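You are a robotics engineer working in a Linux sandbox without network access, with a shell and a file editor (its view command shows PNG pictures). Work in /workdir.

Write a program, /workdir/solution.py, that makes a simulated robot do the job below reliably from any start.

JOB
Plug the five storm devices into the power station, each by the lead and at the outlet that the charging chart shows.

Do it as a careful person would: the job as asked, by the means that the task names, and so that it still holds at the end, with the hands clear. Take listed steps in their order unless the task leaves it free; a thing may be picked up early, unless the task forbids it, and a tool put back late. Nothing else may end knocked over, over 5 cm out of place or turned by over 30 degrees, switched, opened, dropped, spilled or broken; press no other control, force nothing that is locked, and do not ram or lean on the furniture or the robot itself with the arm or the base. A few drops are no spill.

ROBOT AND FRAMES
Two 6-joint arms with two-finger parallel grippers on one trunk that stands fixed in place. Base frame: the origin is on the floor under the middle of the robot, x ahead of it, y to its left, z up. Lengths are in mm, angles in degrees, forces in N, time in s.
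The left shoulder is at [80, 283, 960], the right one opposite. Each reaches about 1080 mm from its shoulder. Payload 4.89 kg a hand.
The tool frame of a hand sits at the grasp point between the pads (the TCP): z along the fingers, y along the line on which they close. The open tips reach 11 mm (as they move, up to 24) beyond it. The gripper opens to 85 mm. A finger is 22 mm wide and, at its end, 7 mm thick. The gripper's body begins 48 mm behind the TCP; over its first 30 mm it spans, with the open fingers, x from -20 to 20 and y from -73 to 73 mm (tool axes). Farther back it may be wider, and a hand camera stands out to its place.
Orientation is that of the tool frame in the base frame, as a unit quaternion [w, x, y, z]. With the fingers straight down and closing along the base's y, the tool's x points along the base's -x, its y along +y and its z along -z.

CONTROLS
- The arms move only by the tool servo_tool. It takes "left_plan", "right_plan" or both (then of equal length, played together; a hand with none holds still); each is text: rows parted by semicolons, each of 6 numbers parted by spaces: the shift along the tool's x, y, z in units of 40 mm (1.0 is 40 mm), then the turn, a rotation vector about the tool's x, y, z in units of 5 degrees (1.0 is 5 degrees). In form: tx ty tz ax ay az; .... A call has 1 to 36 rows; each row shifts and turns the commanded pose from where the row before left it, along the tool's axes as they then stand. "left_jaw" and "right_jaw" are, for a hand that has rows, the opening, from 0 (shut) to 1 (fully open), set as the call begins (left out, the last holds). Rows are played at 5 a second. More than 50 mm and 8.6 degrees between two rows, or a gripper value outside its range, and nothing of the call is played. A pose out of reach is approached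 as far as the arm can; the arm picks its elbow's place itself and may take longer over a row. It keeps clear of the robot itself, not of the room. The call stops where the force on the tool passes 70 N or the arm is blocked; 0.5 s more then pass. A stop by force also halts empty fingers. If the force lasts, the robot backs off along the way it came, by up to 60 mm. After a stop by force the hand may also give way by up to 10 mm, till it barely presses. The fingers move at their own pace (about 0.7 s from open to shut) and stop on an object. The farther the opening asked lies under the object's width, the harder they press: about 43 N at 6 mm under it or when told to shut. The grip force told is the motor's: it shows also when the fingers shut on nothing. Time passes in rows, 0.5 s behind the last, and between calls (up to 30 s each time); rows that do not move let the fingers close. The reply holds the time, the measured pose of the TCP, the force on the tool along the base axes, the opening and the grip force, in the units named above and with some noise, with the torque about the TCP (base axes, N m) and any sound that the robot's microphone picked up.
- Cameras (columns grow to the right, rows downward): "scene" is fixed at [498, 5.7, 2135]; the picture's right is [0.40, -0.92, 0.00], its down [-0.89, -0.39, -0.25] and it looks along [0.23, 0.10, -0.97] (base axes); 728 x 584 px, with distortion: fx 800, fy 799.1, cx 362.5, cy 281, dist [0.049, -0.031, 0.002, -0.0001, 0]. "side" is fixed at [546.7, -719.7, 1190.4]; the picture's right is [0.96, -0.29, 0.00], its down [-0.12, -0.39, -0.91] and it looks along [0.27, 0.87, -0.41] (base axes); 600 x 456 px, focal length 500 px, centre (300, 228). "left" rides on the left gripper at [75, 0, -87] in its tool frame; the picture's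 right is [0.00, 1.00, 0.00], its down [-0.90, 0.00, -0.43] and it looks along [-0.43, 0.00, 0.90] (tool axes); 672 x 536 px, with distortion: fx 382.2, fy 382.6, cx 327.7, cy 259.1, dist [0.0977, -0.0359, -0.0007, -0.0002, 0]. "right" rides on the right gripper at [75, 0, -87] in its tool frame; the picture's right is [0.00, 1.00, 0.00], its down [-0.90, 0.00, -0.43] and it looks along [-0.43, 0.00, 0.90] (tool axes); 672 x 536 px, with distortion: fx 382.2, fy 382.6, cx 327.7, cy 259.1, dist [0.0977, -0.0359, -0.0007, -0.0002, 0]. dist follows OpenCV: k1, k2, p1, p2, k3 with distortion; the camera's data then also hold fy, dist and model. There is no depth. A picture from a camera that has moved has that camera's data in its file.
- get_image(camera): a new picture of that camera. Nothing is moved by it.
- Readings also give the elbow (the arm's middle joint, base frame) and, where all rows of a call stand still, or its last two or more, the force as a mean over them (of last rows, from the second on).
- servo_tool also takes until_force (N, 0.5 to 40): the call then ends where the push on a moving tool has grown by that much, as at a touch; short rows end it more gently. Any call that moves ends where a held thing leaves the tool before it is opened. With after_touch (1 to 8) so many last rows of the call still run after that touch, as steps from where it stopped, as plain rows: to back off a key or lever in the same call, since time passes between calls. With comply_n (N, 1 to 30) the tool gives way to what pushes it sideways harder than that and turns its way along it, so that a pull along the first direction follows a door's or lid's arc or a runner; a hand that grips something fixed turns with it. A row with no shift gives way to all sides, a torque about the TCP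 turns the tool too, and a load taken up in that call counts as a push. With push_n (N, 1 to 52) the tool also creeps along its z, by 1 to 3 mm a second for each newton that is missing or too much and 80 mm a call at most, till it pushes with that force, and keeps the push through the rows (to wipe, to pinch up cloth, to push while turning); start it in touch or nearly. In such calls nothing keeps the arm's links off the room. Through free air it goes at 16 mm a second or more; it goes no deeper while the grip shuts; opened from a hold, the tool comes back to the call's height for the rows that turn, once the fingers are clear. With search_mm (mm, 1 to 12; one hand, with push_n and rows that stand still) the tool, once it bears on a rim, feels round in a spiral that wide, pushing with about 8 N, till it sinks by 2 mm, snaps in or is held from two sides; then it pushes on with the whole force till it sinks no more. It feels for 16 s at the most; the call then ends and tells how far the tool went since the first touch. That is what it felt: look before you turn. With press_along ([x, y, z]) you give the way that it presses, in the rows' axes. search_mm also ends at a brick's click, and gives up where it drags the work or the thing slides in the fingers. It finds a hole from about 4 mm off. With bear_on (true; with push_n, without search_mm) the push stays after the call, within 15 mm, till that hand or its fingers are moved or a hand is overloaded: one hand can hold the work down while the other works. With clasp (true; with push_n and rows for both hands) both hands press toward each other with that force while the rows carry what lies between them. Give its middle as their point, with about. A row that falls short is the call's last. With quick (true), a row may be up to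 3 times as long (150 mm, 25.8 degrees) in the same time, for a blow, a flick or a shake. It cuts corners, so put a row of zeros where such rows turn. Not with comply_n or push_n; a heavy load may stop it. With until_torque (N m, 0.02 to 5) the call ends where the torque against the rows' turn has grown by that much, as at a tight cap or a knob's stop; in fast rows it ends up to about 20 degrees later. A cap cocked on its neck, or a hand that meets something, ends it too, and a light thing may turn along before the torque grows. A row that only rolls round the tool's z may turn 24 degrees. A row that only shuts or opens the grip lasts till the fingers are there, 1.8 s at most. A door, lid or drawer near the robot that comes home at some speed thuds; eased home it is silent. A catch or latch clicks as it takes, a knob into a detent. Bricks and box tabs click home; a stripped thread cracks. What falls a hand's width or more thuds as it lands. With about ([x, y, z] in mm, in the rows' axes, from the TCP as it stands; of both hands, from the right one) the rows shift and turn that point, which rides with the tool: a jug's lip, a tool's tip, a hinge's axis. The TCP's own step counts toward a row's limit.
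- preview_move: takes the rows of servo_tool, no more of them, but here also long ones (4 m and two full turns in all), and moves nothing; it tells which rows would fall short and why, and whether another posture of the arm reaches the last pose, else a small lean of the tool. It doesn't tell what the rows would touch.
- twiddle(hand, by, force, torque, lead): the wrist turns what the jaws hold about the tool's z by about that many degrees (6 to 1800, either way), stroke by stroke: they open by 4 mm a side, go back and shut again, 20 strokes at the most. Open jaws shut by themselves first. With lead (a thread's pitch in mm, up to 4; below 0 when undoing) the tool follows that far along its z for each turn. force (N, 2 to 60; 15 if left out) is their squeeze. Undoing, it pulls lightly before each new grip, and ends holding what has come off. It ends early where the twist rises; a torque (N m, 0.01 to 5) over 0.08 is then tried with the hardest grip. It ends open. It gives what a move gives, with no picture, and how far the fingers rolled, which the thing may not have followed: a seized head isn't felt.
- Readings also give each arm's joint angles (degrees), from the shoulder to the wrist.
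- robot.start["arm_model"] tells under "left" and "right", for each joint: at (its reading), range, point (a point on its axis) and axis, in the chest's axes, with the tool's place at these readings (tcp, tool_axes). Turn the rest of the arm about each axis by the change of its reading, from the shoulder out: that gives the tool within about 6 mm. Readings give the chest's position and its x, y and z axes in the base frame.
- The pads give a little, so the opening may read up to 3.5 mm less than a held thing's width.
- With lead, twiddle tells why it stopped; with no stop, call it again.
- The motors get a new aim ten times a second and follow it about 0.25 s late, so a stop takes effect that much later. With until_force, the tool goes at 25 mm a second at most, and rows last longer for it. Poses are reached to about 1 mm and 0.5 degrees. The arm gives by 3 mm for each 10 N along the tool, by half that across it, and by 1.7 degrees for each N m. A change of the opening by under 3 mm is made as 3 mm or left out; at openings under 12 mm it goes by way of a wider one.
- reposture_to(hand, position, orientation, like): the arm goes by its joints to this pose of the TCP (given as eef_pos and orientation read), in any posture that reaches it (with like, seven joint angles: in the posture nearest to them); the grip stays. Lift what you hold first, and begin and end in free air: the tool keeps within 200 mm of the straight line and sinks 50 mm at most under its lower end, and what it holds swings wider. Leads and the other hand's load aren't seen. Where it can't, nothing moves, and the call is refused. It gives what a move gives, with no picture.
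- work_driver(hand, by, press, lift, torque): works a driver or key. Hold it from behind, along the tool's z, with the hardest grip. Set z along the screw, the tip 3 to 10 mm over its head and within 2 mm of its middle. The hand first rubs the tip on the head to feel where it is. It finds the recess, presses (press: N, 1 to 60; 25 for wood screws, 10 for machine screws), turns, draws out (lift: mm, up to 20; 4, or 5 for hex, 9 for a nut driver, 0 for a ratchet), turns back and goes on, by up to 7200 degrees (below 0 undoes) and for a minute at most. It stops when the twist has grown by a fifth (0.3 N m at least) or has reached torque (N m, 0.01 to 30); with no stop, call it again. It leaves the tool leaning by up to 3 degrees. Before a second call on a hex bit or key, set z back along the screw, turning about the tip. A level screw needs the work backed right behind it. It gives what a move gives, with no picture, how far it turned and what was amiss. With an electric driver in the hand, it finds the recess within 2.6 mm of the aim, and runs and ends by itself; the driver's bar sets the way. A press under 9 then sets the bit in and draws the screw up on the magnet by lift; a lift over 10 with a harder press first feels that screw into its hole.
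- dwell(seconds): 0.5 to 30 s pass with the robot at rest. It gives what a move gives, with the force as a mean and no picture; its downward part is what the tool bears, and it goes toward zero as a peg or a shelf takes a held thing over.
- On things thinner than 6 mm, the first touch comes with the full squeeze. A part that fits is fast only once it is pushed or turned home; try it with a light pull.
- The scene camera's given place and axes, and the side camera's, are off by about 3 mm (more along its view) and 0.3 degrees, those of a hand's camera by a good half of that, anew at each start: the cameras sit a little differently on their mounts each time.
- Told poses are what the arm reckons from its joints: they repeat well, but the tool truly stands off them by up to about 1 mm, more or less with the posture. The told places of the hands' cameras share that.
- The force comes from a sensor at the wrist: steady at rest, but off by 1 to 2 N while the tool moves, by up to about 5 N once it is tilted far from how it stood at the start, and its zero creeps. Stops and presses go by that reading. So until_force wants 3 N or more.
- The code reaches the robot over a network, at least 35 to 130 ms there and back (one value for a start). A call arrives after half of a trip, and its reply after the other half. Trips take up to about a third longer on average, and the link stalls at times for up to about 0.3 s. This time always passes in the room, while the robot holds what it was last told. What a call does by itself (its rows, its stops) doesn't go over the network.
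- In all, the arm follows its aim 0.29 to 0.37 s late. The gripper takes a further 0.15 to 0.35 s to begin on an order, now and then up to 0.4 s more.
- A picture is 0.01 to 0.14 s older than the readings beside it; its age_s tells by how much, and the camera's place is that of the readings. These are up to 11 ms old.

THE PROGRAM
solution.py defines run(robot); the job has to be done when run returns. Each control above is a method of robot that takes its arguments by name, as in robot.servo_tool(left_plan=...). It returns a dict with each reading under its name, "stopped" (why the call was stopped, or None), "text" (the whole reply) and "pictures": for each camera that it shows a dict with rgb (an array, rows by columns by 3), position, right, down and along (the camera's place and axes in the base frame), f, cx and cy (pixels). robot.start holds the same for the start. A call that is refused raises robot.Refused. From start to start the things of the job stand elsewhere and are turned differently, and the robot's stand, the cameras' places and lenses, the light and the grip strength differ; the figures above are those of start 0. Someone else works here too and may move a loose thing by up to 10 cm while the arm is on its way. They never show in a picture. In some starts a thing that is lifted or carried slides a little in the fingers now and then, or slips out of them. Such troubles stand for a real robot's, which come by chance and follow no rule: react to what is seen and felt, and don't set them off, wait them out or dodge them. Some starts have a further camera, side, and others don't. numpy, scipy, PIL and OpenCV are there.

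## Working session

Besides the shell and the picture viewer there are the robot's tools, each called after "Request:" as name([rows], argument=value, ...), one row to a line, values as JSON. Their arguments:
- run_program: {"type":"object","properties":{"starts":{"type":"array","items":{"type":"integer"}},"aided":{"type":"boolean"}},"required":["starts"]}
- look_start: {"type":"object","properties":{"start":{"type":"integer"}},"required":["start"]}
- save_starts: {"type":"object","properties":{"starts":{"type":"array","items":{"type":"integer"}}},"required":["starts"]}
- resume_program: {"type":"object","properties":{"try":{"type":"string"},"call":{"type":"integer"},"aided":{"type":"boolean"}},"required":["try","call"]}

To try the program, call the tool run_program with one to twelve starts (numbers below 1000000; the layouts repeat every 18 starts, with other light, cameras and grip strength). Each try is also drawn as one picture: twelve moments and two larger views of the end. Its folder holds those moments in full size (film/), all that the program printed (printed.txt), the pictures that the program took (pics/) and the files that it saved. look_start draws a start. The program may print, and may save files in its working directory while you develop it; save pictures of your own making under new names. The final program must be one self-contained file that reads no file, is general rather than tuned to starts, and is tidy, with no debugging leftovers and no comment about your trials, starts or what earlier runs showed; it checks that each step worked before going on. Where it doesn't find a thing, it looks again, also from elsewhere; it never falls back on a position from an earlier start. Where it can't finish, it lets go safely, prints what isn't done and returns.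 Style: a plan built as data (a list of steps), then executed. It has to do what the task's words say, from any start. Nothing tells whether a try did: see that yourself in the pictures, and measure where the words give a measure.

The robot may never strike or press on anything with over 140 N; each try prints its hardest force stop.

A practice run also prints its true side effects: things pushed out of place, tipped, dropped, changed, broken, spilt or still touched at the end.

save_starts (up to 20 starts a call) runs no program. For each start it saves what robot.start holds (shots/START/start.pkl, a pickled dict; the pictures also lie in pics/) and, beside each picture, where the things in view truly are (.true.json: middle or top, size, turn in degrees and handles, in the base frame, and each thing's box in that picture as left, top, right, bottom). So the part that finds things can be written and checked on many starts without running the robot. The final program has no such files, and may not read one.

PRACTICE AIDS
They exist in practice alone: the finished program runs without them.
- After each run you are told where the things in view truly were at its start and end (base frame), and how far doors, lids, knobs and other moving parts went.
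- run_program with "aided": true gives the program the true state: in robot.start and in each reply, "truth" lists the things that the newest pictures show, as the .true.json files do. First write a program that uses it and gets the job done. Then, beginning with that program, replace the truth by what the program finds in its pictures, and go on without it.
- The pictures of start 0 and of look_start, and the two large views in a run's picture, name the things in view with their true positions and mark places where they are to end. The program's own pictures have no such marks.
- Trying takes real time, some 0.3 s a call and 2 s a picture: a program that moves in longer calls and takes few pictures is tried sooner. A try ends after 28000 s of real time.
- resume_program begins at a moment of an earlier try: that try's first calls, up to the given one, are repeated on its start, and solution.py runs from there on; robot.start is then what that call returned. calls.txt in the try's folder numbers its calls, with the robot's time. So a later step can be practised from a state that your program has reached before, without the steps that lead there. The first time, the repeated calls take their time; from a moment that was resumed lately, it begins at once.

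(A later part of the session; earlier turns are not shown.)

View /workdir/v/a.png

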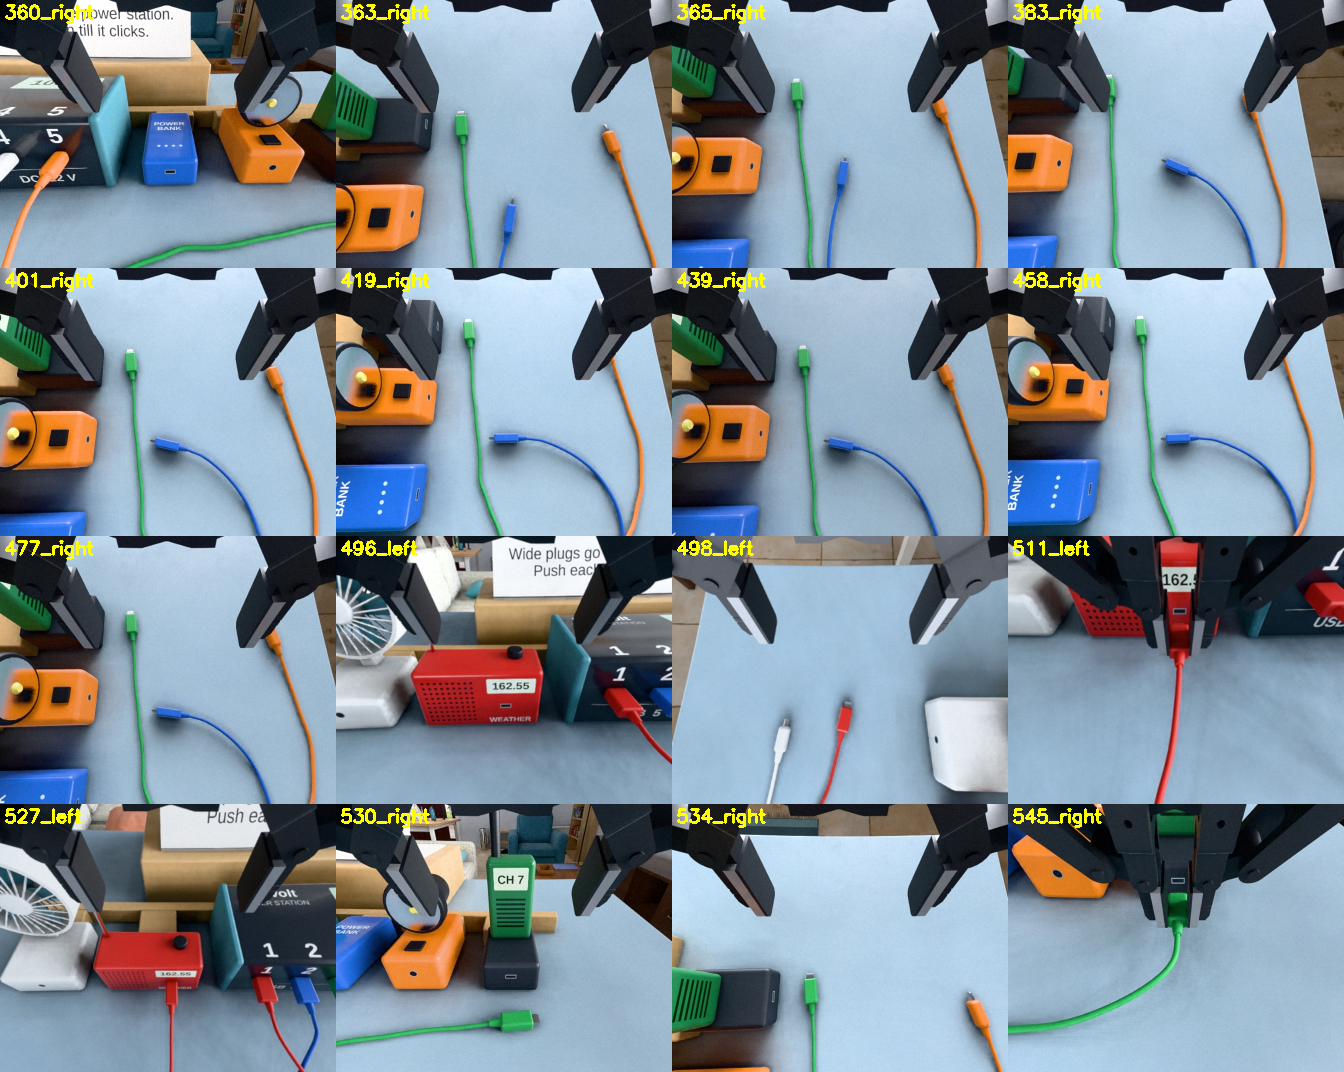

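```bash
cd /workdir; md5sum solution.py; wc -l src/*; cat src/f_job.py
```

```text
9344bf8c6ae42052e75a78d20ced00a7  solution.py
  144 src/a_facts.py
  144 src/b_view.py
  225 src/c_find.py
  176 src/d_arm.py
   81 src/e_grip.py
  583 src/f_job.py
 1353 total

# ---------------------------------------------------------------- the job

TABLE_GUESS = 740
AHEAD = heading(0)
LEAD_ORDER = ("blue", "red", "green", "white", "orange")
CLICKED, STUCK, MISSED = "clicked", "stuck", "missed"
NUDGES = ((0, 0), (-2, 0), (2, 3), (-4, 0), (4, 6))     # rise, and tilt with it


@dataclass
class Hold:
    """A plug in a hand, and where it was taken from."""
    arm: Arm
    plug: Plug
    grip: Grip

    def lasts(self):
        return abs(self.arm.opening - self.plug.width) < 1.5


class Job:
    def __init__(self, robot):
        self.arms = [Arm(robot, "left"), Arm(robot, "right")]
        self.table = TABLE_GUESS
        self.devices = {}                                       # by kind, as last seen
        self.stops = {}                                         # by kind: how far ahead it stands when seated
        self.loose = {colour: [] for colour in LEAD_COLOURS}    # the plugs that lie on the table
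        self.clicks = {}                                        # by socket: pops heard before its click
        self.awkward = None                                     # the plug that last failed, as it then lay
        self.roll = 45                                          # how a plug was last tipped off its edge
        self.parked = set()

    def pops(self):
        """How often a plug has been heard to come out of a socket."""
        return sum(arm.heard.count("pop") for arm in self.arms)

    # ------------------------------------------------------------ getting about

    def front(self):
        """How far ahead the row of devices begins."""
        return min(device.foot[0] for device in self.devices.values())

    def best_arm(self, *poses):
        return max(self.arms, key=lambda arm: min(arm.spare_reach(pose) for pose in poses))

    def room(self, pose, opening):
        return clearance(pose, opening, self.devices.values())

    def fits(self, pose, opening):
        return self.best_arm(pose).spare_reach(pose) > 0 and self.room(pose, opening) > 3

    def fly(self, arm, goal, opening):
        """Takes an empty hand to the goal, over everything on the table; the other hand makes way."""
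        for other in self.arms:
            if other is not arm:
                self.park(other)
        self.parked.discard(arm)
        return self._cross(arm, goal, opening)

    def park(self, arm):
        if arm not in self.parked:
            self._cross(arm, Pose(np.array([520, 430 * arm.sign, self.table + 240]), tilt=15), OPEN)
            self.parked.add(arm)

    def _cross(self, arm, goal, opening):
        for height in (110, 200):
            start, end = (arm.drawn_in(pose.shifted(max(self.table + height - pose.tip[2], 0) * UP))
                          for pose in (arm.pose, goal))
            if min(self.room(start.towards(end, part), OPEN) for part in np.linspace(0, 1, 12)) > 8:
                break
        if start.tip[2] > arm.pose.tip[2] + 5:
            arm.move(start, step=30)
        return arm.move(end, arm.drawn_in(goal), opening=opening, step=40, hold=2)

    def look(self, arm, pose):
        self.fly(arm, pose, OPEN)
        return arm.view(self.table)

    def look_ahead(self, point, back, above, tilt, yaw=0.0):
        """A view of the point from a camera that far back from it and that far above it."""
        pose = Pose.putting(CAMERA, point - back * heading(yaw) + above * UP, yaw, tilt)
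        return self.look(self.best_arm(pose), pose)

    def look_down(self, arm, point):
        camera = np.array([min(point[0], self.front() - 70), point[1] - 20 * arm.sign, self.table + 235])
        return self.look(arm, Pose.putting(CAMERA, camera, 90 * arm.sign, -10))

    def look_along(self, x, height, tilt):
        """Views of the whole table, from left to right."""
        return [self.look(self.arms[y < 0], Pose(np.array([x, y, self.table + height]), tilt=tilt))
                for y in (400, 200, 0, -200, -400)]

    # ------------------------------------------------------------ getting to know the scene

    def check_cameras(self):
        for arm in self.arms:
            for x, y in ((720, 400), (700, 250), (680, 100)):
                self.fly(arm, Pose(np.array([x, y * arm.sign, self.table + 200]), tilt=-10), OPEN)
                pose = arm.measured()
                error = mount_error(arm.picture(), pose.tcp, pose.axes)
                if error is not None:
                    arm.mount = error
                    break
        return True

    def feel_table(self):
        arm = self.arms[0]
        view = self.look(arm, Pose(np.array([640, 200, self.table + 240]), tilt=10))
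        spots = lattice(np.arange(660, 770, 5), np.arange(50, 400, 5), [self.table])
        patch = lattice(np.arange(-16, 17, 4), np.arange(-22, 23, 4), [0])
        bare = view.sample(view.masks["table"] * view.free, spots[:, None] + patch).mean(1)
        spot = Pose(spots[np.argmax(bare)])
        self.fly(arm, spot.shifted(45 * UP), 14)
        if arm.move(spot.shifted(-100 * UP), step=2, until_force=4):
            return False
        self.table = arm.pose.tip[2]
        return True

    def find_devices(self):
        """Looks along the whole table for the devices, from a second distance if need be."""
        views, places = [], lattice(np.arange(700, 1000, 8), np.arange(-600, 640, 8))
        for stand in ((640, 238, 18), (700, 280, 8)):
            views += self.look_along(*stand)
            if all([self.note(find_device(views, kind, places)) for kind in DEVICES]):
                return True
        return False

    def find_leads(self):
        """Looks along the whole table for the loose plugs, and from above too if some are missing."""
        self.loose = {colour: [] for colour in LEAD_COLOURS}

        def all_found(views):
            for view in views:
                for colour in filter(self.free_ends, LEAD_COLOURS):
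                    seen = find_plugs(view, colour, self.free_ends(colour), self.devices.values(),
                                      (self.front() - 100, view.origin[1]), 210)
                    self.loose[colour] = distinct(self.loose[colour] + seen)
            return all(sum(plug.fit > 0.45 for plug in self.loose[colour]) >= len(self.free_ends(colour))
                       for colour in LEAD_COLOURS)

        return all_found(self.look_along(640, 238, 18)) or all_found(
            [self.look_down(self.arms[y < 0], (self.front(), y)) for y in (500, 330, 160, 0, -160, -330, -500)])

    def note(self, device):
        """Remembers where a device has been seen."""
        if device is not None:
            known = self.devices.get(device.kind, device)
            device = self.devices[device.kind] = replace(device, taken=known.taken)
        return device

    def is_taken(self, kind, index):
        return kind in self.devices and index in self.devices[kind].taken

    def free_ends(self, colour):
        """The kinds of this lead's plugs that are in no socket yet."""
        return [kind.sockets[index][0] for kind, index in LEAD_SOCKETS[colour] if not self.is_taken(kind, index)]

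    def mark(self, kind, index, taken):
        device = self.devices[kind]
        self.devices[kind] = replace(device, taken=tuple(i for i in device.taken if i != index) + (index,) * taken)

    def locate(self, kind):
        """Looks for a device where it last stood, then all along the table."""
        for again in (False, True):
            if again:
                self.find_devices()
            if kind in self.devices:
                foot = self.devices[kind].foot
                view = self.look_ahead(foot, 210, 260, 21)
                places = foot[:2] + lattice(np.arange(-120, 81, 6), np.arange(-110, 111, 6))
                device = find_device([view], kind, places)
                if device is not None:
                    return self.note(align_face(view, device))
        return None

    def sight(self, kind, index):
        """The device as a close look at this socket shows it; None unless the socket is there and empty."""
        device = self.devices.get(kind)
        if device is None:
            return None
        view = self.look_ahead(device.socket(index), 140, 135, 30, device.yaw)
        device = find_socket(view, align_face(view, device), index, (10, 6))
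        return self.note(device) if device and (kind is not STATION or shows_an_end(view, device)) else None

    # ------------------------------------------------------------ seating the devices

    def slide_back(self, device, squaring):
        """Pushes a device with the fingertips till it stops; returns where its foot should then be, or None."""
        gap = 14 + 20 * abs(np.tan(np.radians(device.yaw)))
        start = Pose.putting([-11, 0, 0], device.foot - gap * AHEAD + 22 * UP, 0, 15)
        arm = self.best_arm(start.shifted(50 * AHEAD))
        force = 36 if device.kind is STATION else 7
        self.fly(arm, start.shifted(80 * UP), 28)
        if not arm.move(start, step=5, until_force=8):
            return None
        gone = 0.0
        while gone < 150:
            before = gone
            arm.move(start.shifted((gone + 60) * AHEAD), step=2, until_force=force)
            gone = (arm.pose.tip - start.tip) @ AHEAD
            if gone - before < 3:
                break
        if squaring:
            slant = np.sin(np.radians(device.yaw))
            arm.move(arm.pose.shifted([2 + 40 * abs(slant), device.kind.depth * slant, 0]), step=1.5, until_force=20)
        arm.move(arm.pose.shifted(-15 * AHEAD), arm.pose.shifted(30 * (UP - AHEAD)), step=15)
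        return device.foot + (gone - gap) * AHEAD

    def seat(self, kind):
        """Slides a device squarely back against its stop, so that it can take the push of a plug."""
        device, at_stop = self.locate(kind), False
        for _ in range(3):
            if device is None:
                return False
            stop = self.slide_back(device, squaring=at_stop)
            if stop is not None:
                self.note(replace(device, foot=stop))
            device = self.locate(kind)
            at_stop = device is not None and stop is not None and abs(device.foot[0] - stop[0]) < 12
            if at_stop:
                self.stops[kind] = device.foot[0]
                if abs(device.yaw) < 2.6:
                    break
        return at_stop

    def ready(self, kind, index):
        """The device, seated and with this socket closely seen, or None."""
        device = self.sight(kind, index) or (self.locate(kind) and self.sight(kind, index))
        if device and not device.taken and (self.stops.get(kind, np.inf) - device.foot[0] > 12 or abs(device.yaw) > 4):
            self.seat(kind)
            return self.sight(kind, index)
        return device

    # ------------------------------------------------------------ picking a plug

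    def expected_plug(self, colour, device, index):
        """The loose plug of this lead that is meant for the socket, as last seen."""
        kind = device.kind.sockets[index][0]
        plugs = [plug for plug in self.loose[colour] if plug.kind is kind or not plug.seen_closely]
        if kind is ROUND and device.kind is STATION:
            partner = self.devices.get(next(other for _, lead, other in CHART if lead == colour), device)
            return max(plugs[:2], key=lambda plug: abs(plug.foot[1] - partner.foot[1]), default=None)
        return min(plugs, key=lambda plug: plug.kind is not kind, default=None)

    def remember(self, old, *new):
        """Puts newer sightings of a lead's plugs in the place of an older one."""
        self.loose[old.colour] = [*new] + [plug for plug in self.loose[old.colour] if all(
            np.linalg.norm(plug.foot - other.foot) > 16 for other in (old, *new))]

    def watch(self, colour, device, index):
        """The plug for this socket as a close look shows it, with what lies about it; None if it isn't found."""
        searches = 2
        for _ in range(9):
            expected = self.expected_plug(colour, device, index)
            if expected is None:
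                if not searches:
                    break
                searches -= 1
                self.find_leads()
                continue
            view = self.look_down(self.best_arm(DEEP.pose(expected), DEEP.at_socket(device, index)), expected.foot)
            seen = find_plugs(view, colour, self.free_ends(colour), self.devices.values(), expected.foot, 120, True)
            seen = [plug for plug in seen if plug.fit > 0.3 + 0.1 * searches]
            near = [plug for plug in seen if np.linalg.norm(plug.foot - expected.foot) < 30]
            self.remember(expected, *(near or [replace(plug, seen_closely=False) for plug in seen]))
            if near and (near[0].kind is device.kind.sockets[index][0] or near[0].on_edge):
                return Clutter(view, near[0], self.devices.values())
        return None

    def carrier(self, plug, grip, device, index):
        """The arm that can take the plug with this grip and bring it to the socket, or None."""
        poses = grip.pose(plug), grip.at_socket(device, index, 8)
        arm = self.best_arm(*poses)
        return arm if min(map(arm.spare_reach, poses)) > 0 and self.fits(poses[0], plug.width + 2 * GAP) else None

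    def close_on(self, arm, pose, width):
        """Brings the fingers down on both sides of a plug and shuts them. False where something is in the way."""
        if not self.fly(arm, pose.drawn_back(45), width + 2 * GAP):
            return False
        arm.set_fingers(width + 2 * GAP)
        arm.settle(pose.drawn_back(18), step=12)
        arm.move(pose, step=5, hold=1)
        if arm.measured().tip[2] - pose.tip[2] > 3.2:
            return False
        arm.set_fingers(0)
        return True

    def grasp(self, arm, plug, grip):
        """Lifts a plug off the table. The opening tells which plug it is, and whether it lay on its edge."""
        pose = grip.pose(plug)
        if self.close_on(arm, pose, WIDE.width if plug.on_edge else plug.width):
            ways = [replace(plug, kind=kind, on_edge=on_edge)
                    for kind in self.free_ends(plug.colour) for on_edge in (False, True)]
            hold = Hold(arm, min(ways, key=lambda way: abs(way.width - arm.opening)),
                        replace(grip, low=grip.low + arm.measured().tip[2] - pose.tip[2]))
            if hold.lasts() and arm.move(pose.shifted(14 * UP), step=7) and hold.lasts():
                return hold
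        self.let_go(arm)
        self.awkward = plug
        return None

    def let_go(self, arm):
        arm.set_fingers(min(max(arm.opening, 12) + 2 * GAP, OPEN))
        arm.move(arm.pose.drawn_back(45), step=15)

    def lay_down(self, hold, place):
        """Lowers the held plug onto the table at that place and lets go."""
        arm, pose = hold.arm, hold.grip.pose(place)
        arm.move(pose.shifted(14 * UP), step=20)
        if hold.plug.on_edge:
            place = replace(place, foot=place.foot + min(self.front() - 85 - place.foot[0], 0) * AHEAD)
            self.roll_flat(arm, Pose(place.foot + 23 * UP, tilt=pose.tilt))
        else:
            arm.move(pose.shifted(0.5 * UP), step=3, until_force=8)
            self.let_go(arm)
        self.remember(hold.plug, replace(place, kind=hold.plug.kind, on_edge=False, seen_closely=False))

    def roll_flat(self, arm, upright):
        """Tips a plug that is held on edge onto the table. The sides take turns: its lead's twist may bar one."""
        self.roll = -self.roll
        rolled = replace(upright, roll=self.roll)
        arm.move(upright, rolled, step=20)
        arm.move(rolled.shifted(-15 * UP), step=2, until_force=3)
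        arm.move(arm.pose.shifted(3 * UP), opening=arm.opening + 10, hold=5)
        arm.move(arm.pose.shifted(-25 * rolled.axes[:, 2] * [1, 1, 0]), step=4)
        arm.move(replace(arm.pose.shifted(45 * UP), roll=0), step=15)

    def tow(self, clutter):
        """Draws a plug away from the devices by its lead, under a fingertip. False where there is no room to."""
        plug = clutter.plug
        starts = (Pose.putting([7, 0, 0], point, 0, tilt) for point in clutter.lead_points() for tilt in (15, 30))
        start = next((pose for pose in starts if self.fits(pose, 0)), None)
        if start is None:
            return False
        way = (start.tip - plug.foot) * [1, 1, 0]
        way = way / np.linalg.norm(way) + np.interp(plug.foot[0], (680, 780), (1.0, -1.5)) * AHEAD
        way = 60 * way / np.linalg.norm(way)
        arm = self.best_arm(start)
        self.fly(arm, start.drawn_back(45), 0)
        arm.settle(start.drawn_back(12), step=12)
        arm.move(start.shifted(-6 * UP), step=2, until_force=3)
        arm.move(arm.pose.shifted(way), step=5, push_n=4)
        arm.move(arm.pose.drawn_back(45), step=15)
        self.remember(plug, replace(plug, foot=plug.foot + 0.7 * way))
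        return True

    def shift(self, clutter, device, index):
        """Lays a plug where it can be taken cleanly. False where the hand has no room to take it."""
        plug = clutter.plug
        grips = [Grip(ahead, 4, 4.3, turn) for turn in (0, 180) for ahead in range(-14, 15, 2)]
        grip = min((grip for grip in grips if self.fits(grip.pose(plug), WIDE.width + 2 * GAP)), default=None,
                   key=lambda g: clutter.in_the_way(g) + 0.1 * g.ahead ** 2 + 0.2 * max(abs(g.pose(plug).yaw), 100)
                   + 0.05 * g.turn)
        if grip is None:
            return False
        arm = self.best_arm(grip.pose(plug))
        yaw = 0 if plug.on_edge else np.clip(plug.yaw, -100, 100)
        station = self.devices[STATION].foot
        slack = max(np.linalg.norm(plug.foot - station) + 5, 300)
        place = next((place for place in clutter.clear_places((yaw, 0.7 * yaw))
                      if np.linalg.norm(place.foot - station) < slack and arm.spare_reach(grip.pose(place)) > 0
                      and self.room(grip.pose(place), 26) > 8 and self.carrier(place, DEEP, device, index)), None)
        if place is None:
            return False
        hold = self.grasp(arm, plug, grip)
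        if hold:
            self.lay_down(hold, place)
        return True

    def pick(self, colour, device, index):
        """Takes the plug for this socket, after freeing it if need be. None where that fails."""
        for tolerance in (15, 15, 20, 30, 50, 90, 200):
            clutter = self.watch(colour, device, index)
            if clutter is None:
                return None
            plug, awkward, self.awkward = clutter.plug, self.awkward, None
            failed_here = awkward is not None and np.linalg.norm(awkward.foot - plug.foot) < 12
            if (failed_here or clutter.on_top() > tolerance) and self.tow(clutter):
                continue
            grips = [grip for grip in (DEEP, SHALLOW) if self.carrier(plug, grip, device, index)
                     and max(clutter.against(), clutter.in_the_way(grip)) < tolerance]
            if grips and not plug.on_edge:
                hold = self.grasp(self.carrier(plug, grips[0], device, index), plug, grips[0])
                if hold and hold.plug.kind is plug.kind and not hold.plug.on_edge:
                    return hold
                if hold:
                    self.lay_down(hold, plug)
            elif not self.shift(clutter, device, index):
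                self.tow(clutter)
        return None

    # ------------------------------------------------------------ plugging in

    def route(self, hold, device, index):
        """The way from where the plug lay to the socket. It turns while still low, so that the lead folds flat."""
        start = hold.grip.pose(hold.plug).shifted(14 * UP)
        end = hold.grip.at_socket(device, index, -hold.plug.kind.pin - STAND_OFF)
        away = start.shifted(min(device.foot[0] - 75 - start.tip[0], 0) * AHEAD)
        turned = replace(end, tip=away.tip + (end.tip - away.tip) * [0, 0.12, 0])
        over = end.shifted(24 * UP)
        rising = replace(over, tip=np.array([*turned.towards(over, 0.4).tip[:2], over.tip[2]]))
        return [hold.arm.drawn_in(pose) for pose in (start, away, turned, rising, over)] + [end]

    def bring(self, hold, route, device, index):
        """Carries the plug before the socket, and returns the view from there; None where that fails.

        If it has scooped up another lead, it is drawn out from under it, nose down, and brought over it."""
        arm, end = hold.arm, route[-1]
        nose_down = replace(end.shifted(-70 * AHEAD), tilt=end.tilt - 35)
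        low = nose_down.shifted([-30, 0, self.table + 24 - end.tip[2]])
        shedding = [*map(arm.drawn_in, (nose_down, low, end.shifted([-100, 0, 50]), end.shifted(35 * UP))), end]
        for way in (route, shedding, shedding):
            if not (arm.settle(*way, step=18) and hold.lasts()):
                break
            view = arm.view(self.table)
            if not shows_rider(view, hold.plug.colour, device, index):
                return view
        return None

    def push(self, arm, ahead, trial):
        """Pushes a held plug on in small steps, giving way sideways. True once it clicks.

        A trial ends early where the plug stands on the socket's rim."""
        snaps, rest = arm.heard.count("snap"), arm.force
        loads, places, aside = [0.0], [arm.pose.tip @ ahead], np.zeros(3)
        for _ in range(26):
            moved = arm.move(arm.pose.shifted(2 * ahead + 0.1 * aside), hold=2)
            if arm.heard.count("snap") > snaps:
                arm.move(arm.pose.shifted(np.interp((rest - arm.force) @ ahead, (22, 40), (3, 0)) * ahead), hold=2)
                return True
            felt = arm.force - rest
            loads.append(max(-felt @ ahead, loads[-1]))
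            places.append(arm.measured().tip @ ahead)
            aside = (felt - (felt @ ahead) * ahead) * (loads[-1] > 3)
            sunk = np.interp(16, loads, places) - np.interp(5, loads, places)
            if not moved or arm.opening < 8 or loads[-1] > 48 or (trial and loads[-1] > 16 and sunk < 1.4):
                break
        return False

    def press_home(self, hold, device, index, view):
        """Tries the held plug in the socket, a little higher or lower each time: CLICKED, STUCK or MISSED."""
        arm, ahead, left = hold.arm, heading(device.yaw), heading(device.yaw + 90)
        socket, lookout = device.socket(index), arm.pose
        pin = hold.grip.at_socket(device, index, -hold.plug.kind.pin).local(socket)
        seen = find_socket(view, device, index, (6, 6))
        for rise, tilt in NUDGES:
            if seen is not None:
                socket = socket + (seen.socket(index) - socket) @ left * left
            start = Pose.putting(pin, socket + rise * UP - 2 * ahead, device.yaw, hold.grip.tilt + tilt)
            if arm.settle(start, step=4) and self.push(arm, ahead, trial=True):
                return CLICKED
            if not hold.lasts():
                return STUCK
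            drawn_out = start.shifted((2 - STAND_OFF) * ahead)
            arm.move(drawn_out, lookout, step=5, hold=2)
            before, seen = seen, find_socket(arm.view(self.table), device, index, (6, 6))
            if before and not seen and device.kind is not STATION:      # the pin has drawn the device along
                arm.move(drawn_out, step=5)
                return CLICKED if self.push(arm, ahead, trial=False) else STUCK
            if not seen:
                break
        return MISSED

    def leave_plugged(self, arm, kind, index, clicked):
        """Lets go of a plug that is, or may be, in its socket."""
        self.mark(kind, index, True)
        self.clicks[kind, index] = self.pops() if clicked else None
        arm.move(arm.measured())
        self.let_go(arm)

    def insert(self, hold, device, index):
        """Carries the plug to the socket and pushes it home; failing that, puts it back."""
        arm, route = hold.arm, self.route(hold, device, index)
        view = self.bring(hold, route, device, index)
        outcome = self.press_home(hold, device, index, view) if view else MISSED
        if outcome != MISSED:
            self.remember(hold.plug)
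            self.leave_plugged(arm, device.kind, index, outcome == CLICKED)
            return
        reached = np.argmin([np.linalg.norm(pose.tip - arm.pose.tip) for pose in route])
        if hold.lasts() and arm.move(*route[reached::-1], step=18) and hold.lasts():
            self.lay_down(hold, hold.plug)
            self.awkward = hold.plug
        else:
            self.remember(hold.plug, replace(hold.plug, foot=np.array([*arm.pose.tip[:2], self.table])))
            self.let_go(arm)

    def press_again(self, kind, index):
        """Takes a plug that may sit loosely in its socket and pushes it on firmly."""
        device = self.devices[kind]
        pose = DEEP.at_socket(device, index, -2)
        arm = self.best_arm(pose)
        had_clicked = self.clicks[kind, index] is not None
        held = self.close_on(arm, pose, kind.sockets[index][0].width) and arm.opening > 8
        clicked = held and (self.push(arm, heading(device.yaw), trial=False) or had_clicked)
        self.leave_plugged(arm, kind, index, clicked)

    def is_plugged(self, colour, kind, index):
        device = self.devices[kind]
        return shows_plug(self.look_ahead(device.socket(index), 85, 225, 8, device.yaw), colour, device, index)

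    def connect(self, colour, kind, index):
        """Sees to it that one end of a lead is in its socket, and has clicked there."""
        for tries_left in range(4, -1, -1):
            if self.is_taken(kind, index):
                clicked = self.clicks[kind, index] == self.pops()
                if clicked and self.is_plugged(colour, kind, index):
                    return True
                self.locate(kind)
                if self.sight(kind, index):
                    self.mark(kind, index, False)
                elif not self.is_plugged(colour, kind, index):
                    break
                elif clicked or not tries_left:
                    return clicked
                else:
                    self.press_again(kind, index)
                    continue
            device = tries_left and self.ready(kind, index)
            hold = device and self.pick(colour, device, index)
            if not hold:
                break
            self.insert(hold, device, index)
        return False

    def release(self):
        """Puts down whatever the hands hold."""
        for arm in self.arms:
            if arm.opening < 20:
                arm.pose = arm.measured()
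                self.let_go(arm)

    def finish(self):
        for arm in self.arms:
            self.park(arm)


@dataclass(frozen=True)
class Step:
    words: str
    action: Callable
    arguments: tuple = ()
    vital: bool = False     # nothing can follow where it fails
    aim: bool = False       # it is a part of the job, not a means to it


def make_plan():
    leads = sorted(CHART, key=lambda line: LEAD_ORDER.index(line[1]))
    connections = [
        *[Step(f"plug the {colour} lead into outlet {outlet}", Job.connect, (colour, STATION, outlet - 1), aim=True)
          for outlet, colour, _ in leads],
        *[Step(f"plug the {colour} lead into the {kind.name}", Job.connect, (colour, kind, 0), aim=True)
          for _, colour, kind in leads],
    ]
    return [
        Step("check the cameras", Job.check_cameras),
        Step("find the table's top", Job.feel_table, vital=True),
        Step("find the devices", Job.find_devices, vital=True),
        *[Step(f"seat the {kind.name}", Job.seat, (kind,)) for kind in DEVICES],
        Step("find the leads", Job.find_leads),
        *connections,
        *connections,       # the second round inspects each socket, and makes good what is amiss
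    ]


def run(robot):
    job, plan = Job(robot), make_plan()
    done = {step: False for step in plan if step.vital or step.aim}
    for step in plan:
        try:
            worked = step.action(job, *step.arguments)
        except robot.Refused:
            worked = False
            job.release()
        if step in done:
            done[step] = worked
        if step.vital and not worked:
            break
    job.finish()
    for step, worked in done.items():
        if not worked:
            print(f"Not done: {step.words}.")
```

```bash
cd /workdir; cat src/a_facts.py src/d_arm.py src/e_grip.py; cat dev_tail.py build.sh
```

```text
"""Plugs the five storm devices into the power station as the charging chart shows.

The hands' cameras find the devices, their sockets and the plugs. Each device is first slid
home against its stop; then the leads go into the station, and last into the devices.
Lengths are in mm, angles in degrees, forces in N; heights count from the table's top.
"""
from collections.abc import Callable
from dataclasses import dataclass, replace
from functools import cache, cached_property

import cv2
import numpy as np
from scipy.ndimage import map_coordinates
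from scipy.optimize import minimize
from scipy.spatial.transform import Rotation

# ---------------------------------------------------------------- what the things are like


@dataclass(frozen=True)
class PlugKind:
    name: str
    width: float
    height: float
    pin: float          # length of the metal part
    rounding: float
    rim: tuple          # width and height of the rim of its socket


WIDE = PlugKind("wide", 18, 11, 9, 1.5, (14, 6.5))
NARROW = PlugKind("narrow", 14, 10, 6.5, 1.5, (10.5, 4.7))
ROUND = PlugKind("round", 12, 12, 10, 4, (7.5, 7.5))
BODY = 28               # length of every plug's body
STAND_OFF = 15          # between a plug's pin and the socket, before it is tried


@dataclass(frozen=True)
class DeviceKind:
    name: str
    colour: str         # of its front face
    width: float
    depth: float
    height: float
    sockets: tuple      # (plug kind, distance to the left of the face's middle, height)
    tall_parts: tuple = ()   # boxes: (from depth, to depth, from left, to left, top)


STATION = DeviceKind("power station", "dark", 242, 121, 84,
                     ((WIDE, 84, 46), (WIDE, 42, 46), (WIDE, 0, 46), (ROUND, -42, 46), (ROUND, -84, 46)))
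RADIO = DeviceKind("weather radio", "red", 120, 50, 70, ((NARROW, -25, 30),),
                   ((12, 38, -50, -25, 82), (20, 45, 44, 56, 142)))
BANK = DeviceKind("power bank", "blue", 56, 105, 36, ((NARROW, 0, 22),))
WALKIE = DeviceKind("walkie-talkie", "dark", 58, 80, 40, ((NARROW, 0, 23),), ((42, 80, -26, 26, 166),))
FAN = DeviceKind("battery fan", "neutral", 84, 90, 40, ((ROUND, 0, 24),), ((46, 90, -54, 54, 162),))
LIGHT = DeviceKind("searchlight", "orange", 58, 100, 44, ((ROUND, 0, 26),), ((32, 100, -30, 30, 108),))
DEVICES = (FAN, RADIO, STATION, BANK, LIGHT, WALKIE)

# The charging chart: outlet, lead, device.
CHART = ((1, "red", RADIO), (2, "blue", BANK), (3, "green", WALKIE), (4, "white", FAN), (5, "orange", LIGHT))
LEAD_COLOURS = tuple(colour for _, colour, _ in CHART)
LEAD_SOCKETS = {colour: ((STATION, outlet - 1), (device, 0)) for outlet, colour, device in CHART}

UP = np.array([0.0, 0.0, 1.0])


def heading(yaw):
    """The level unit vector that points along yaw."""
    return np.array([np.cos(np.radians(yaw)), np.sin(np.radians(yaw)), 0.0])


def level_axes(yaw):
    """Rows: ahead, to the left, up."""
    return np.array([heading(yaw), heading(yaw + 90), UP])


def wrapped(angle):
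    return (angle + 180) % 360 - 180


def lattice(*ranges):
    """All combinations of the given coordinates, one to a row."""
    return np.stack(np.meshgrid(*ranges, indexing="ij"), -1).reshape(-1, len(ranges)).astype(float)


def ramp(value, zero, one):
    return np.clip((value - zero) / (one - zero), 0, 1)


def climb(score, start, steps, tolerance=0.05):
    """The place near start where score is highest, and the score there."""
    start = np.array(start, float)
    simplex = np.vstack([start, start + np.diag(steps)])
    best = minimize(lambda x: -score(x), start, method="Nelder-Mead",
                    options={"initial_simplex": simplex, "xatol": tolerance, "fatol": np.inf, "maxfev": 250})
    return best.x, -best.fun


@dataclass
class Device:
    """A device as it stands: the foot of its face's middle, the way into the face, its filled sockets."""
    kind: DeviceKind
    foot: np.ndarray
    yaw: float
    taken: tuple = ()

    def at(self, local):
        return self.foot + np.asarray(local, float) @ level_axes(self.yaw)

    def socket(self, index):
        _, left, height = self.kind.sockets[index]
        return self.at([0, left, height])

    def boxes(self):
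        kind = self.kind
        return ((0, kind.depth, -kind.width / 2, kind.width / 2, kind.height),) + kind.tall_parts

    def plug_boxes(self):
        return tuple((-BODY - 10, 0, left - plug.width / 2, left + plug.width / 2, height + plug.height / 2)
                     for plug, left, height in (self.kind.sockets[index] for index in self.taken))

    def is_beside(self, point):
        """Whether the point lies behind the face's line, next to the device or in it."""
        depth, left, _ = level_axes(self.yaw) @ (point - self.foot)
        return depth > 5 and abs(left) < self.kind.width / 2 + 35


@dataclass
class Plug:
    """A plug as it lies: the point of the table under its body's middle, and where it points."""
    colour: str
    kind: PlugKind
    foot: np.ndarray
    yaw: float
    on_edge: bool = False
    fit: float = 0.0
    seen_closely: bool = False

    @property
    def width(self):
        return self.kind.height if self.on_edge else self.kind.width

    def at(self, local):
        return self.foot + np.asarray(local, float) @ level_axes(self.yaw)


# ---------------------------------------------------------------- the arms

TIP = 23.5                                  # from the TCP to the ends of the nearly shut fingers
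CAMERA = np.array([75, 0, -87 - TIP])       # in tool axes, from the fingers' ends
OPEN = 85
FINGERS_DOWN = np.diag([-1.0, 1.0, -1.0])


@dataclass(frozen=True)
class Pose:
    """Where the fingers end. The hand faces along yaw; tilt leans its wrist back, roll to the right."""
    tip: np.ndarray
    yaw: float = 0.0
    tilt: float = 0.0
    roll: float = 0.0

    @classmethod
    def putting(cls, local, point, yaw, tilt, roll=0.0):
        """The pose that has this point of the tool at that point of the room."""
        return cls(point - cls(np.zeros(3), yaw, tilt, roll).at(local), yaw, tilt, roll)

    @cached_property
    def axes(self):
        return Rotation.from_euler("ZXY", [self.yaw, self.roll, -self.tilt], degrees=True).as_matrix() @ FINGERS_DOWN

    @property
    def tcp(self):
        return self.at([0, 0, -TIP])

    @property
    def angles(self):
        return np.array([self.yaw, self.tilt, self.roll])

    def at(self, local):
        return self.tip + np.asarray(local, float) @ self.axes.T

    def local(self, point):
        return (point - self.tip) @ self.axes

    def shifted(self, shift):
        return replace(self, tip=self.tip + shift)

    def drawn_back(self, distance):
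        return self.shifted(-distance * self.axes[:, 2])

    def towards(self, other, part):
        return Pose(self.tip + part * (other.tip - self.tip), *(self.angles + part * (other.angles - self.angles)))


@cache
def hand_outline(opening):
    """Points on the outside of the gripper and its camera (tool axes, from the fingers' ends)."""
    half = opening / 2
    points = []
    for rise in (0, 6, 18, 30, 38, 46, 58, 70, 82, 95, 110):
        fingers = np.interp(rise, (0, 6, 30, 60), (half + 7, half + 14.5, half + 14.5, half + 31))
        links = np.interp(rise, (30, 46, 70, 95), (0, 46, 56, 66))
        long, wide = 11 if rise < 37 else 19.5, max(fingers, links)
        points.append(lattice((-long, 0, long), np.linspace(-wide, wide, 9), [-rise]))
    points.append(lattice(np.linspace(-54, 98, 12), (-28, 0, 28), (-110, -130, -150)))
    return np.vstack(points)


def clearance(pose, opening, devices):
    """The least distance between the hand and the devices."""
    points = pose.at(hand_outline(round(opening)))
    least = np.inf
    for device in devices:
        local = (points - device.foot) @ level_axes(device.yaw).T
        for near, far, right, left, top in device.boxes() + device.plug_boxes():
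            outside = np.maximum(np.maximum([near, right, -np.inf] - local, local - [far, left, top]), 0)
            least = min(least, np.linalg.norm(outside, axis=1).min())
    return least


class Arm:
    """One arm: the pose it is told to hold, what it last felt, and all that was heard as it moved."""

    def __init__(self, robot, side):
        self.robot, self.side = robot, side
        self.sign = 1 if side == "left" else -1
        self.reading = robot.start
        first_joint = np.array(robot.start["arm_model"][side]["point"][0])
        self.base = np.array(robot.start["chest position"]) + first_joint @ np.array(robot.start["chest axes"])
        self.pose = self.measured()
        self.mount = np.zeros(3)
        self.heard = ""

    @property
    def force(self):
        return np.array(self.reading[f"{self.side}_wrist_force"])

    @property
    def opening(self):
        return self.reading[f"{self.side}_opening"]

    def measured(self):
        w, x, y, z = self.reading[f"{self.side}_orientation"]
        axes = Rotation.from_quat([x, y, z, w]).as_matrix()
        yaw, roll, pitch = Rotation.from_matrix(axes @ FINGERS_DOWN).as_euler("ZXY", degrees=True)
        return Pose(np.array(self.reading[f"{self.side}_eef_pos"]) + TIP * axes[:, 2], yaw, -pitch, roll)

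    def spare_reach(self, pose):
        """How much farther the arm could stretch than this pose asks."""
        x, y, z = pose.at([0, 0, -TIP - 242]) - self.base
        if abs(pose.yaw - np.degrees(np.arctan2(y, x))) > 160:
            return -np.inf
        return 811 - np.hypot(np.sqrt(max(x * x + y * y - 133 ** 2, 0)) - 97, z)

    def drawn_in(self, pose):
        """The pose, brought nearer to the arm's base if it is out of reach."""
        inward = (self.base - pose.tip) * [1, 1, 0]
        short = np.clip(4 - self.spare_reach(pose), 0, 150)
        return pose.shifted(1.1 * short * inward / np.linalg.norm(inward))

    def _rows(self, poses, step):
        rows, last = [], self.pose
        for goal in poses:
            start = last
            turn = np.abs(goal.angles - start.angles).sum()
            count = int(max(np.linalg.norm(goal.tip - start.tip) / step, turn / 8)) + 1
            for pose in (start.towards(goal, (i + 1) / count) for i in range(count)):
                twist = Rotation.from_matrix(last.axes.T @ pose.axes).as_rotvec(degrees=True)
                rows.append(np.r_[(pose.tcp - last.tcp) @ last.axes / 40, twist / 5])
                last = pose
        return rows

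    def move(self, *poses, opening=None, step=45, hold=0, **options):
        """Goes through the poses and stays for hold rows. False where the move was stopped."""
        rows = self._rows(poses, step) + [np.zeros(6)] * hold
        if opening is not None:
            options[f"{self.side}_jaw"] = opening / OPEN
        for first in range(0, len(rows), 36):
            plan = "; ".join(" ".join(f"{value:.5f}" for value in row) for row in rows[first:first + 36])
            self.reading = self.robot.servo_tool(**{f"{self.side}_plan": plan}, **options)
            self.heard += "".join(line for line in self.reading["text"].splitlines() if line.startswith("heard"))
            if why := self.reading["stopped"]:
                if "as was asked" not in why:
                    print(f"The {self.side} hand had to stop: {why}")
                self.pose = self.measured()
                return False
        self.pose = poses[-1] if poses else self.pose
        measured = self.measured()
        astray = np.linalg.norm(measured.tip - self.pose.tip) > 4 and np.linalg.norm(self.force) < 4
        if astray or "push_n" in options:
            self.pose = measured
        return True

    def settle(self, *poses, **options):
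        """Moves through free air, then takes out what the readings show to be left over."""
        if not self.move(*poses, hold=2, **options):
            return False
        for gain in (0.9, 0.6, 0.5):
            if np.linalg.norm(self.measured().tip - poses[-1].tip) < 0.6:
                break
            self.pose = self.pose.towards(self.measured(), gain)
            self.move(poses[-1], hold=2)
        return True

    def set_fingers(self, opening):
        """Opens or shuts the fingers, and waits till they stand still."""
        self.move(opening=opening, hold=5)
        for _ in range(3):
            before = self.opening
            if abs(before - opening) < 1.5:
                break
            self.move(hold=1)
            if abs(self.opening - before) < 0.3:
                break

    def picture(self):
        return self.robot.get_image(camera=self.side)["pictures"][self.side]

    def view(self, table):
        return View(self.picture(), self.pose.axes @ self.mount, table, self.opening > OPEN - 5)

# ---------------------------------------------------------------- ways to hold a plug

GAP = 4         # between each pad and the plug as the fingers come down


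@dataclass(frozen=True)
class Grip:
    """Where along a plug the pads take it, how the hand leans, and how near the table they come."""
    ahead: float
    tilt: float
    low: float
    turn: float = 0.0

    def pose(self, plug):
        rise = self.low + 11 * np.sin(np.radians(abs(self.tilt)))
        return Pose(plug.at([self.ahead, 0, rise]), wrapped(plug.yaw + self.turn), self.tilt)

    def at_socket(self, device, index, depth=0.0):
        """The pose that holds the plug in line with the socket; at depth 0 it is home."""
        kind = device.kind.sockets[index][0]
        foot = device.socket(index) + (depth - BODY / 2) * heading(device.yaw) - kind.height / 2 * UP
        return self.pose(Plug("", kind, foot, device.yaw))


DEEP = Grip(-4, 15, 1.0)
SHALLOW = Grip(-4, 8, 4.3)      # passes over a lead that lies beside the plug


class Clutter:
    """The leads that lie about a plug, as one view shows them. Amounts are in square mm."""

    def __init__(self, view, plug, devices):
        self.view, self.plug = view, plug
        half = plug.width / 2 + 2
        body = plug.at(lattice((-BODY / 2 - 3, BODY / 2 + 3), (-half, half), (0, 20 if plug.on_edge else 14)))
        tail = plug.at(lattice((-BODY / 2 - 20, 0), (-7, 7), (0, 8)))
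        pin = plug.at(lattice((BODY / 2 - 1, BODY / 2 + plug.kind.pin + 3), (-half, half), (0, 10)))
        masks = {colour: view.masks[colour] for colour in LEAD_COLOURS}
        masks[plug.colour] = view.without(view.without(masks[plug.colour], body), tail)
        masks["white"] = view.without(masks["white"], pin)
        ground = view.open_ground(devices)
        self.own = masks[plug.colour] * ground
        self.leads = np.max(list(masks.values()), axis=0) * ground
        self.bare = view.masks["table"] * ground

    def amount(self, back, front, aside, height=3):
        zone = lattice(np.arange(back, front + 0.1), np.arange(-aside, aside + 0.1), [height])
        return self.view.sample(self.leads, self.plug.at(zone)).sum()

    def on_top(self):
        return self.amount(-BODY / 2, BODY / 2, self.plug.width / 2 - 2, height=12)

    def against(self):
        return self.amount(-BODY / 2, BODY / 2, self.plug.width / 2 + 3)

    def in_the_way(self, grip):
        """How much of other leads the pads would meet or shut in."""
        aside = self.plug.width / 2 + GAP + (9 if grip.low < 4 else 1)
        return self.amount(grip.ahead - 13, grip.ahead + 13, aside)

    def clear_places(self, yaws):
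        """Where the plug could be laid instead, the clearest and nearest first."""
        plug = self.plug
        feet = plug.foot + lattice(np.arange(-100, 101, 5), np.arange(-100, 101, 5), [0])
        zone = lattice(np.arange(-20, 23, 3), np.arange(-24, 25, 3), [2])
        weight = 9 * np.where(np.abs(zone[:, 1]) < plug.kind.width / 2 + GAP + 3, 1, 0.15)
        costs = [(1 - self.view.sample(self.bare, feet[:, None] + zone @ level_axes(yaw))) @ weight
                 + 0.3 * np.linalg.norm(feet - plug.foot, axis=1) + 0.5 * abs(wrapped(yaw - plug.yaw)) for yaw in yaws]
        for rank in np.argsort(np.concatenate(costs)):
            yield replace(plug, foot=feet[rank % len(feet)], yaw=yaws[rank // len(feet)])

    def lead_points(self):
        """Points on top of the plug's own lead; first those close behind the plug and clear of other leads."""
        span = np.arange(-140, 141)
        plane = self.plug.at(lattice(span, span, [2.5])).reshape(len(span), len(span), 3)
        own = cv2.distanceTransform((self.view.unfold(self.own, plane) > 0.5).astype(np.uint8), cv2.DIST_L2, 3)
        crowded = cv2.dilate(self.view.unfold(self.view.leads(but=self.plug.colour), plane), np.ones((23, 23)))
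        usable = (own > 1.5) & (np.linalg.norm(plane - self.plug.foot, axis=-1) > 42)
        costs = np.linalg.norm(plane - self.plug.at([-45, 0, 0]), axis=-1) + 45 * crowded
        return plane[usable][np.argsort(costs[usable])][::5] + 1.5 * UP


# ================================================================ development only
import pickle as _pk, time as _time, sys as _sys
np.set_printoptions(suppress=True,linewidth=250,precision=1)
class _Spy:
    def __init__(s,robot): s.robot=robot; s.start=robot.start; s.Refused=robot.Refused; s.last=robot.start; s.read={k:v for k,v in robot.start.items() if k!='pictures'}; s.n=0; s.calls=0; s.truth=None
    def servo_tool(s,**kw):
        r=s.robot.servo_tool(**kw); s.calls+=1; s.read={k:v for k,v in r.items() if k!='pictures'}
        ex=[l for l in r['text'].split('\n') if not l.startswith(('t:','left_','right_','chest','left joints','right joints'))]
        h='left' if 'left_plan' in kw else 'right'
        ex=[l[:110] for l in ex if not l.startswith(('stops so far','heard: snap','hardest press')) and not ('until_force' in kw and l.startswith('stopped') and 'touch' in l)]
        if ex: _log('   !',f'#{s.calls}',h,ex,'F',r[h+'_wrist_force'],'at',r[h+'_eef_pos'])
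        return r
    def get_image(s,camera):
        r=s.robot.get_image(camera=camera); s.calls+=1; s.n+=1
        f=_sys._getframe(1); names=[]
        while f: names.append(f.f_code.co_name); f=f.f_back
        tag=next((n for n in names if n in ('check_cameras','feel_table','find_devices','find_leads','locate','sight','watch','is_plugged','press_home','bring','grasp','read_chart')),'pic')
        s.truth=r.get('truth'); job=_S.get('job')
        _pk.dump(dict(pic=r['pictures'][camera],read=s.read,truth=s.truth,table=job.table,mount={a.side:a.mount for a in job.arms},
                      devices=[(d.kind.name,d.foot,d.yaw,d.taken) for d in job.devices.values()]),open(f'p{s.n:03d}_{tag}.pkl','wb'))
        return r
    def __getattr__(s,n):
        s.calls+=1; return getattr(s.robot,n)
_S={}
_logf=open('log.txt','w')
def _log(*a): print(*a,file=_logf,flush=True)
def _fmt(x):
    if isinstance(x,Plug): return f"<{x.colour} {x.kind.name}{' EDGE' if x.on_edge else ''} {x.foot[:2]} {x.yaw:.0f} fit {x.fit:.2f}>"
    if isinstance(x,Device): return f"<{x.kind.name} {x.foot[:2]} {x.yaw:.1f}>"
    if isinstance(x,Hold): return f"<hold {x.arm.side} open {x.arm.opening} F {x.arm.force}>"
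    if isinstance(x,Arm): return x.side
    if isinstance(x,Grip): return f"grip({x.ahead},{x.tilt},{x.low},{x.turn})"
    if isinstance(x,(DeviceKind,PlugKind)): return x.name
    if isinstance(x,Clutter): return f"{_fmt(x.plug)} c{x.on_top():.0f}/{x.against():.0f}/{x.in_the_way(DEEP):.0f}/{x.in_the_way(SHALLOW):.0f}"
    if isinstance(x,(View,Pose)): return ''
    if isinstance(x,(tuple,list)): return ' '.join(map(_fmt,x))
    return str(x)
def _wrap(name,show_args=True):
    f=getattr(Job,name,None)
    if f is None: return
    def g(self,*a,**k):
        spy=_S['spy']
        if name=='connect':
            _log(f"== {_fmt(a)} #{spy.calls} t {spy.read['t']}")
            _pk.dump(dict(table=self.table,mount=[x.mount for x in self.arms],devices=[(d.kind.name,d.foot,d.yaw,d.taken) for d in self.devices.values()],
                 stops={k.name:v for k,v in self.stops.items()},loose={c:[(p.kind.name,p.foot,p.yaw,p.on_edge,p.fit) for p in P] for c,P in self.loose.items()}),open(f's{spy.calls:04d}.pkl','wb'))
        if name=='push': _S['curve']=[]
        r=f(self,*a,**k)
        _log(f"  {name} {_fmt(a) if show_args else ''} -> {_fmt(r)} [#{spy.calls} p{spy.n}]")
        if name=='push': _log('     curve '+' '.join(_S.pop('curve')))
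        if name=='find_devices': _log('     '+_fmt(list(self.devices.values())))
        if name=='find_leads': _log('     '+_fmt(list(self.loose.values())))
        if name=='feel_table': _log('     table',self.table,self.arms[0].force,[x.mount for x in self.arms])
        if name in ('connect','seat'): _S.setdefault('sum',[]).append((name,r))
        if name in ('tow','shift','push','find_leads','grasp','press_again'): _S.setdefault(name,[]).append(bool(r))
        return r
    setattr(Job,name,g)
for _n in ('feel_table','find_devices','find_leads','seat','grasp','lay_down','is_plugged','press_again'): _wrap(_n)
for _n in ('locate','sight','watch','tow','shift','push','bring','press_home','insert','connect'): _wrap(_n,False)
_move=Arm.move
def _m(self,*p,**k):
    r=_move(self,*p,**k)
    if 'curve' in _S:
        m=self.measured(); _S['curve'].append(f"{m.tip[0]:.1f}({self.force[0]:.0f},{self.force[1]:.0f},{self.force[2]:.0f}){'*' if 'snap' in self.reading['text'] else ''}")
    elif 'until_force' in k: _log('     touch',not r,self.measured().tip,self.force)
    elif _sys._getframe(1).f_code.co_name=='set_fingers' and k.get('opening')==0: _log('     shut',self.opening,self.force)
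    return r
Arm.move=_m
_init=Job.__init__
def _i(self,robot): _init(self,robot); _S['job']=self
Job.__init__=_i
def _restore(job,path):
    d=_pk.load(open(path,'rb')); job.table=d['table']
    for a,m in zip(job.arms,d['mount']): a.mount=m
    for n,f,y,t in d['devices']:
        k=[k for k in DEVICES if k.name==n][0]; job.devices[k]=Device(k,f,y,t); job.stops[k]=d.get('stops',{}).get(n,f[0])
        for i in t: job.clicks[k,i]=0
    for c,P in d['loose'].items(): job.loose[c]=[Plug(c,{'wide':WIDE,'narrow':NARROW,'round':ROUND}[k],f,y,e,fit) for k,f,y,e,fit in P]
_run=run
def run(robot):
    _S['spy']=spy=_Spy(robot); t0=_time.time()
    (globals().get('experiment') or _run)(spy)
    print('connected',''.join('1' if r else '0' for n,r in _S.get('sum',[]) if n=='connect'),{k:''.join('01'[x] for x in _S[k]) for k in ('tow','shift','grasp','push','find_leads','press_again') if k in _S},'t',spy.read['t'],'pics',spy.n,'wall',round(_time.time()-t0))
#!/bin/bash
# build.sh [final|dev] [experiment.py]
cd /workdir
if [ "$1" = final ]; then cat src/[a-z]_*.py > solution.py; else cat src/[a-z]_*.py dev_tail.py $2 > solution.py; fi
python -m py_compile solution.py && wc -l solution.py
```

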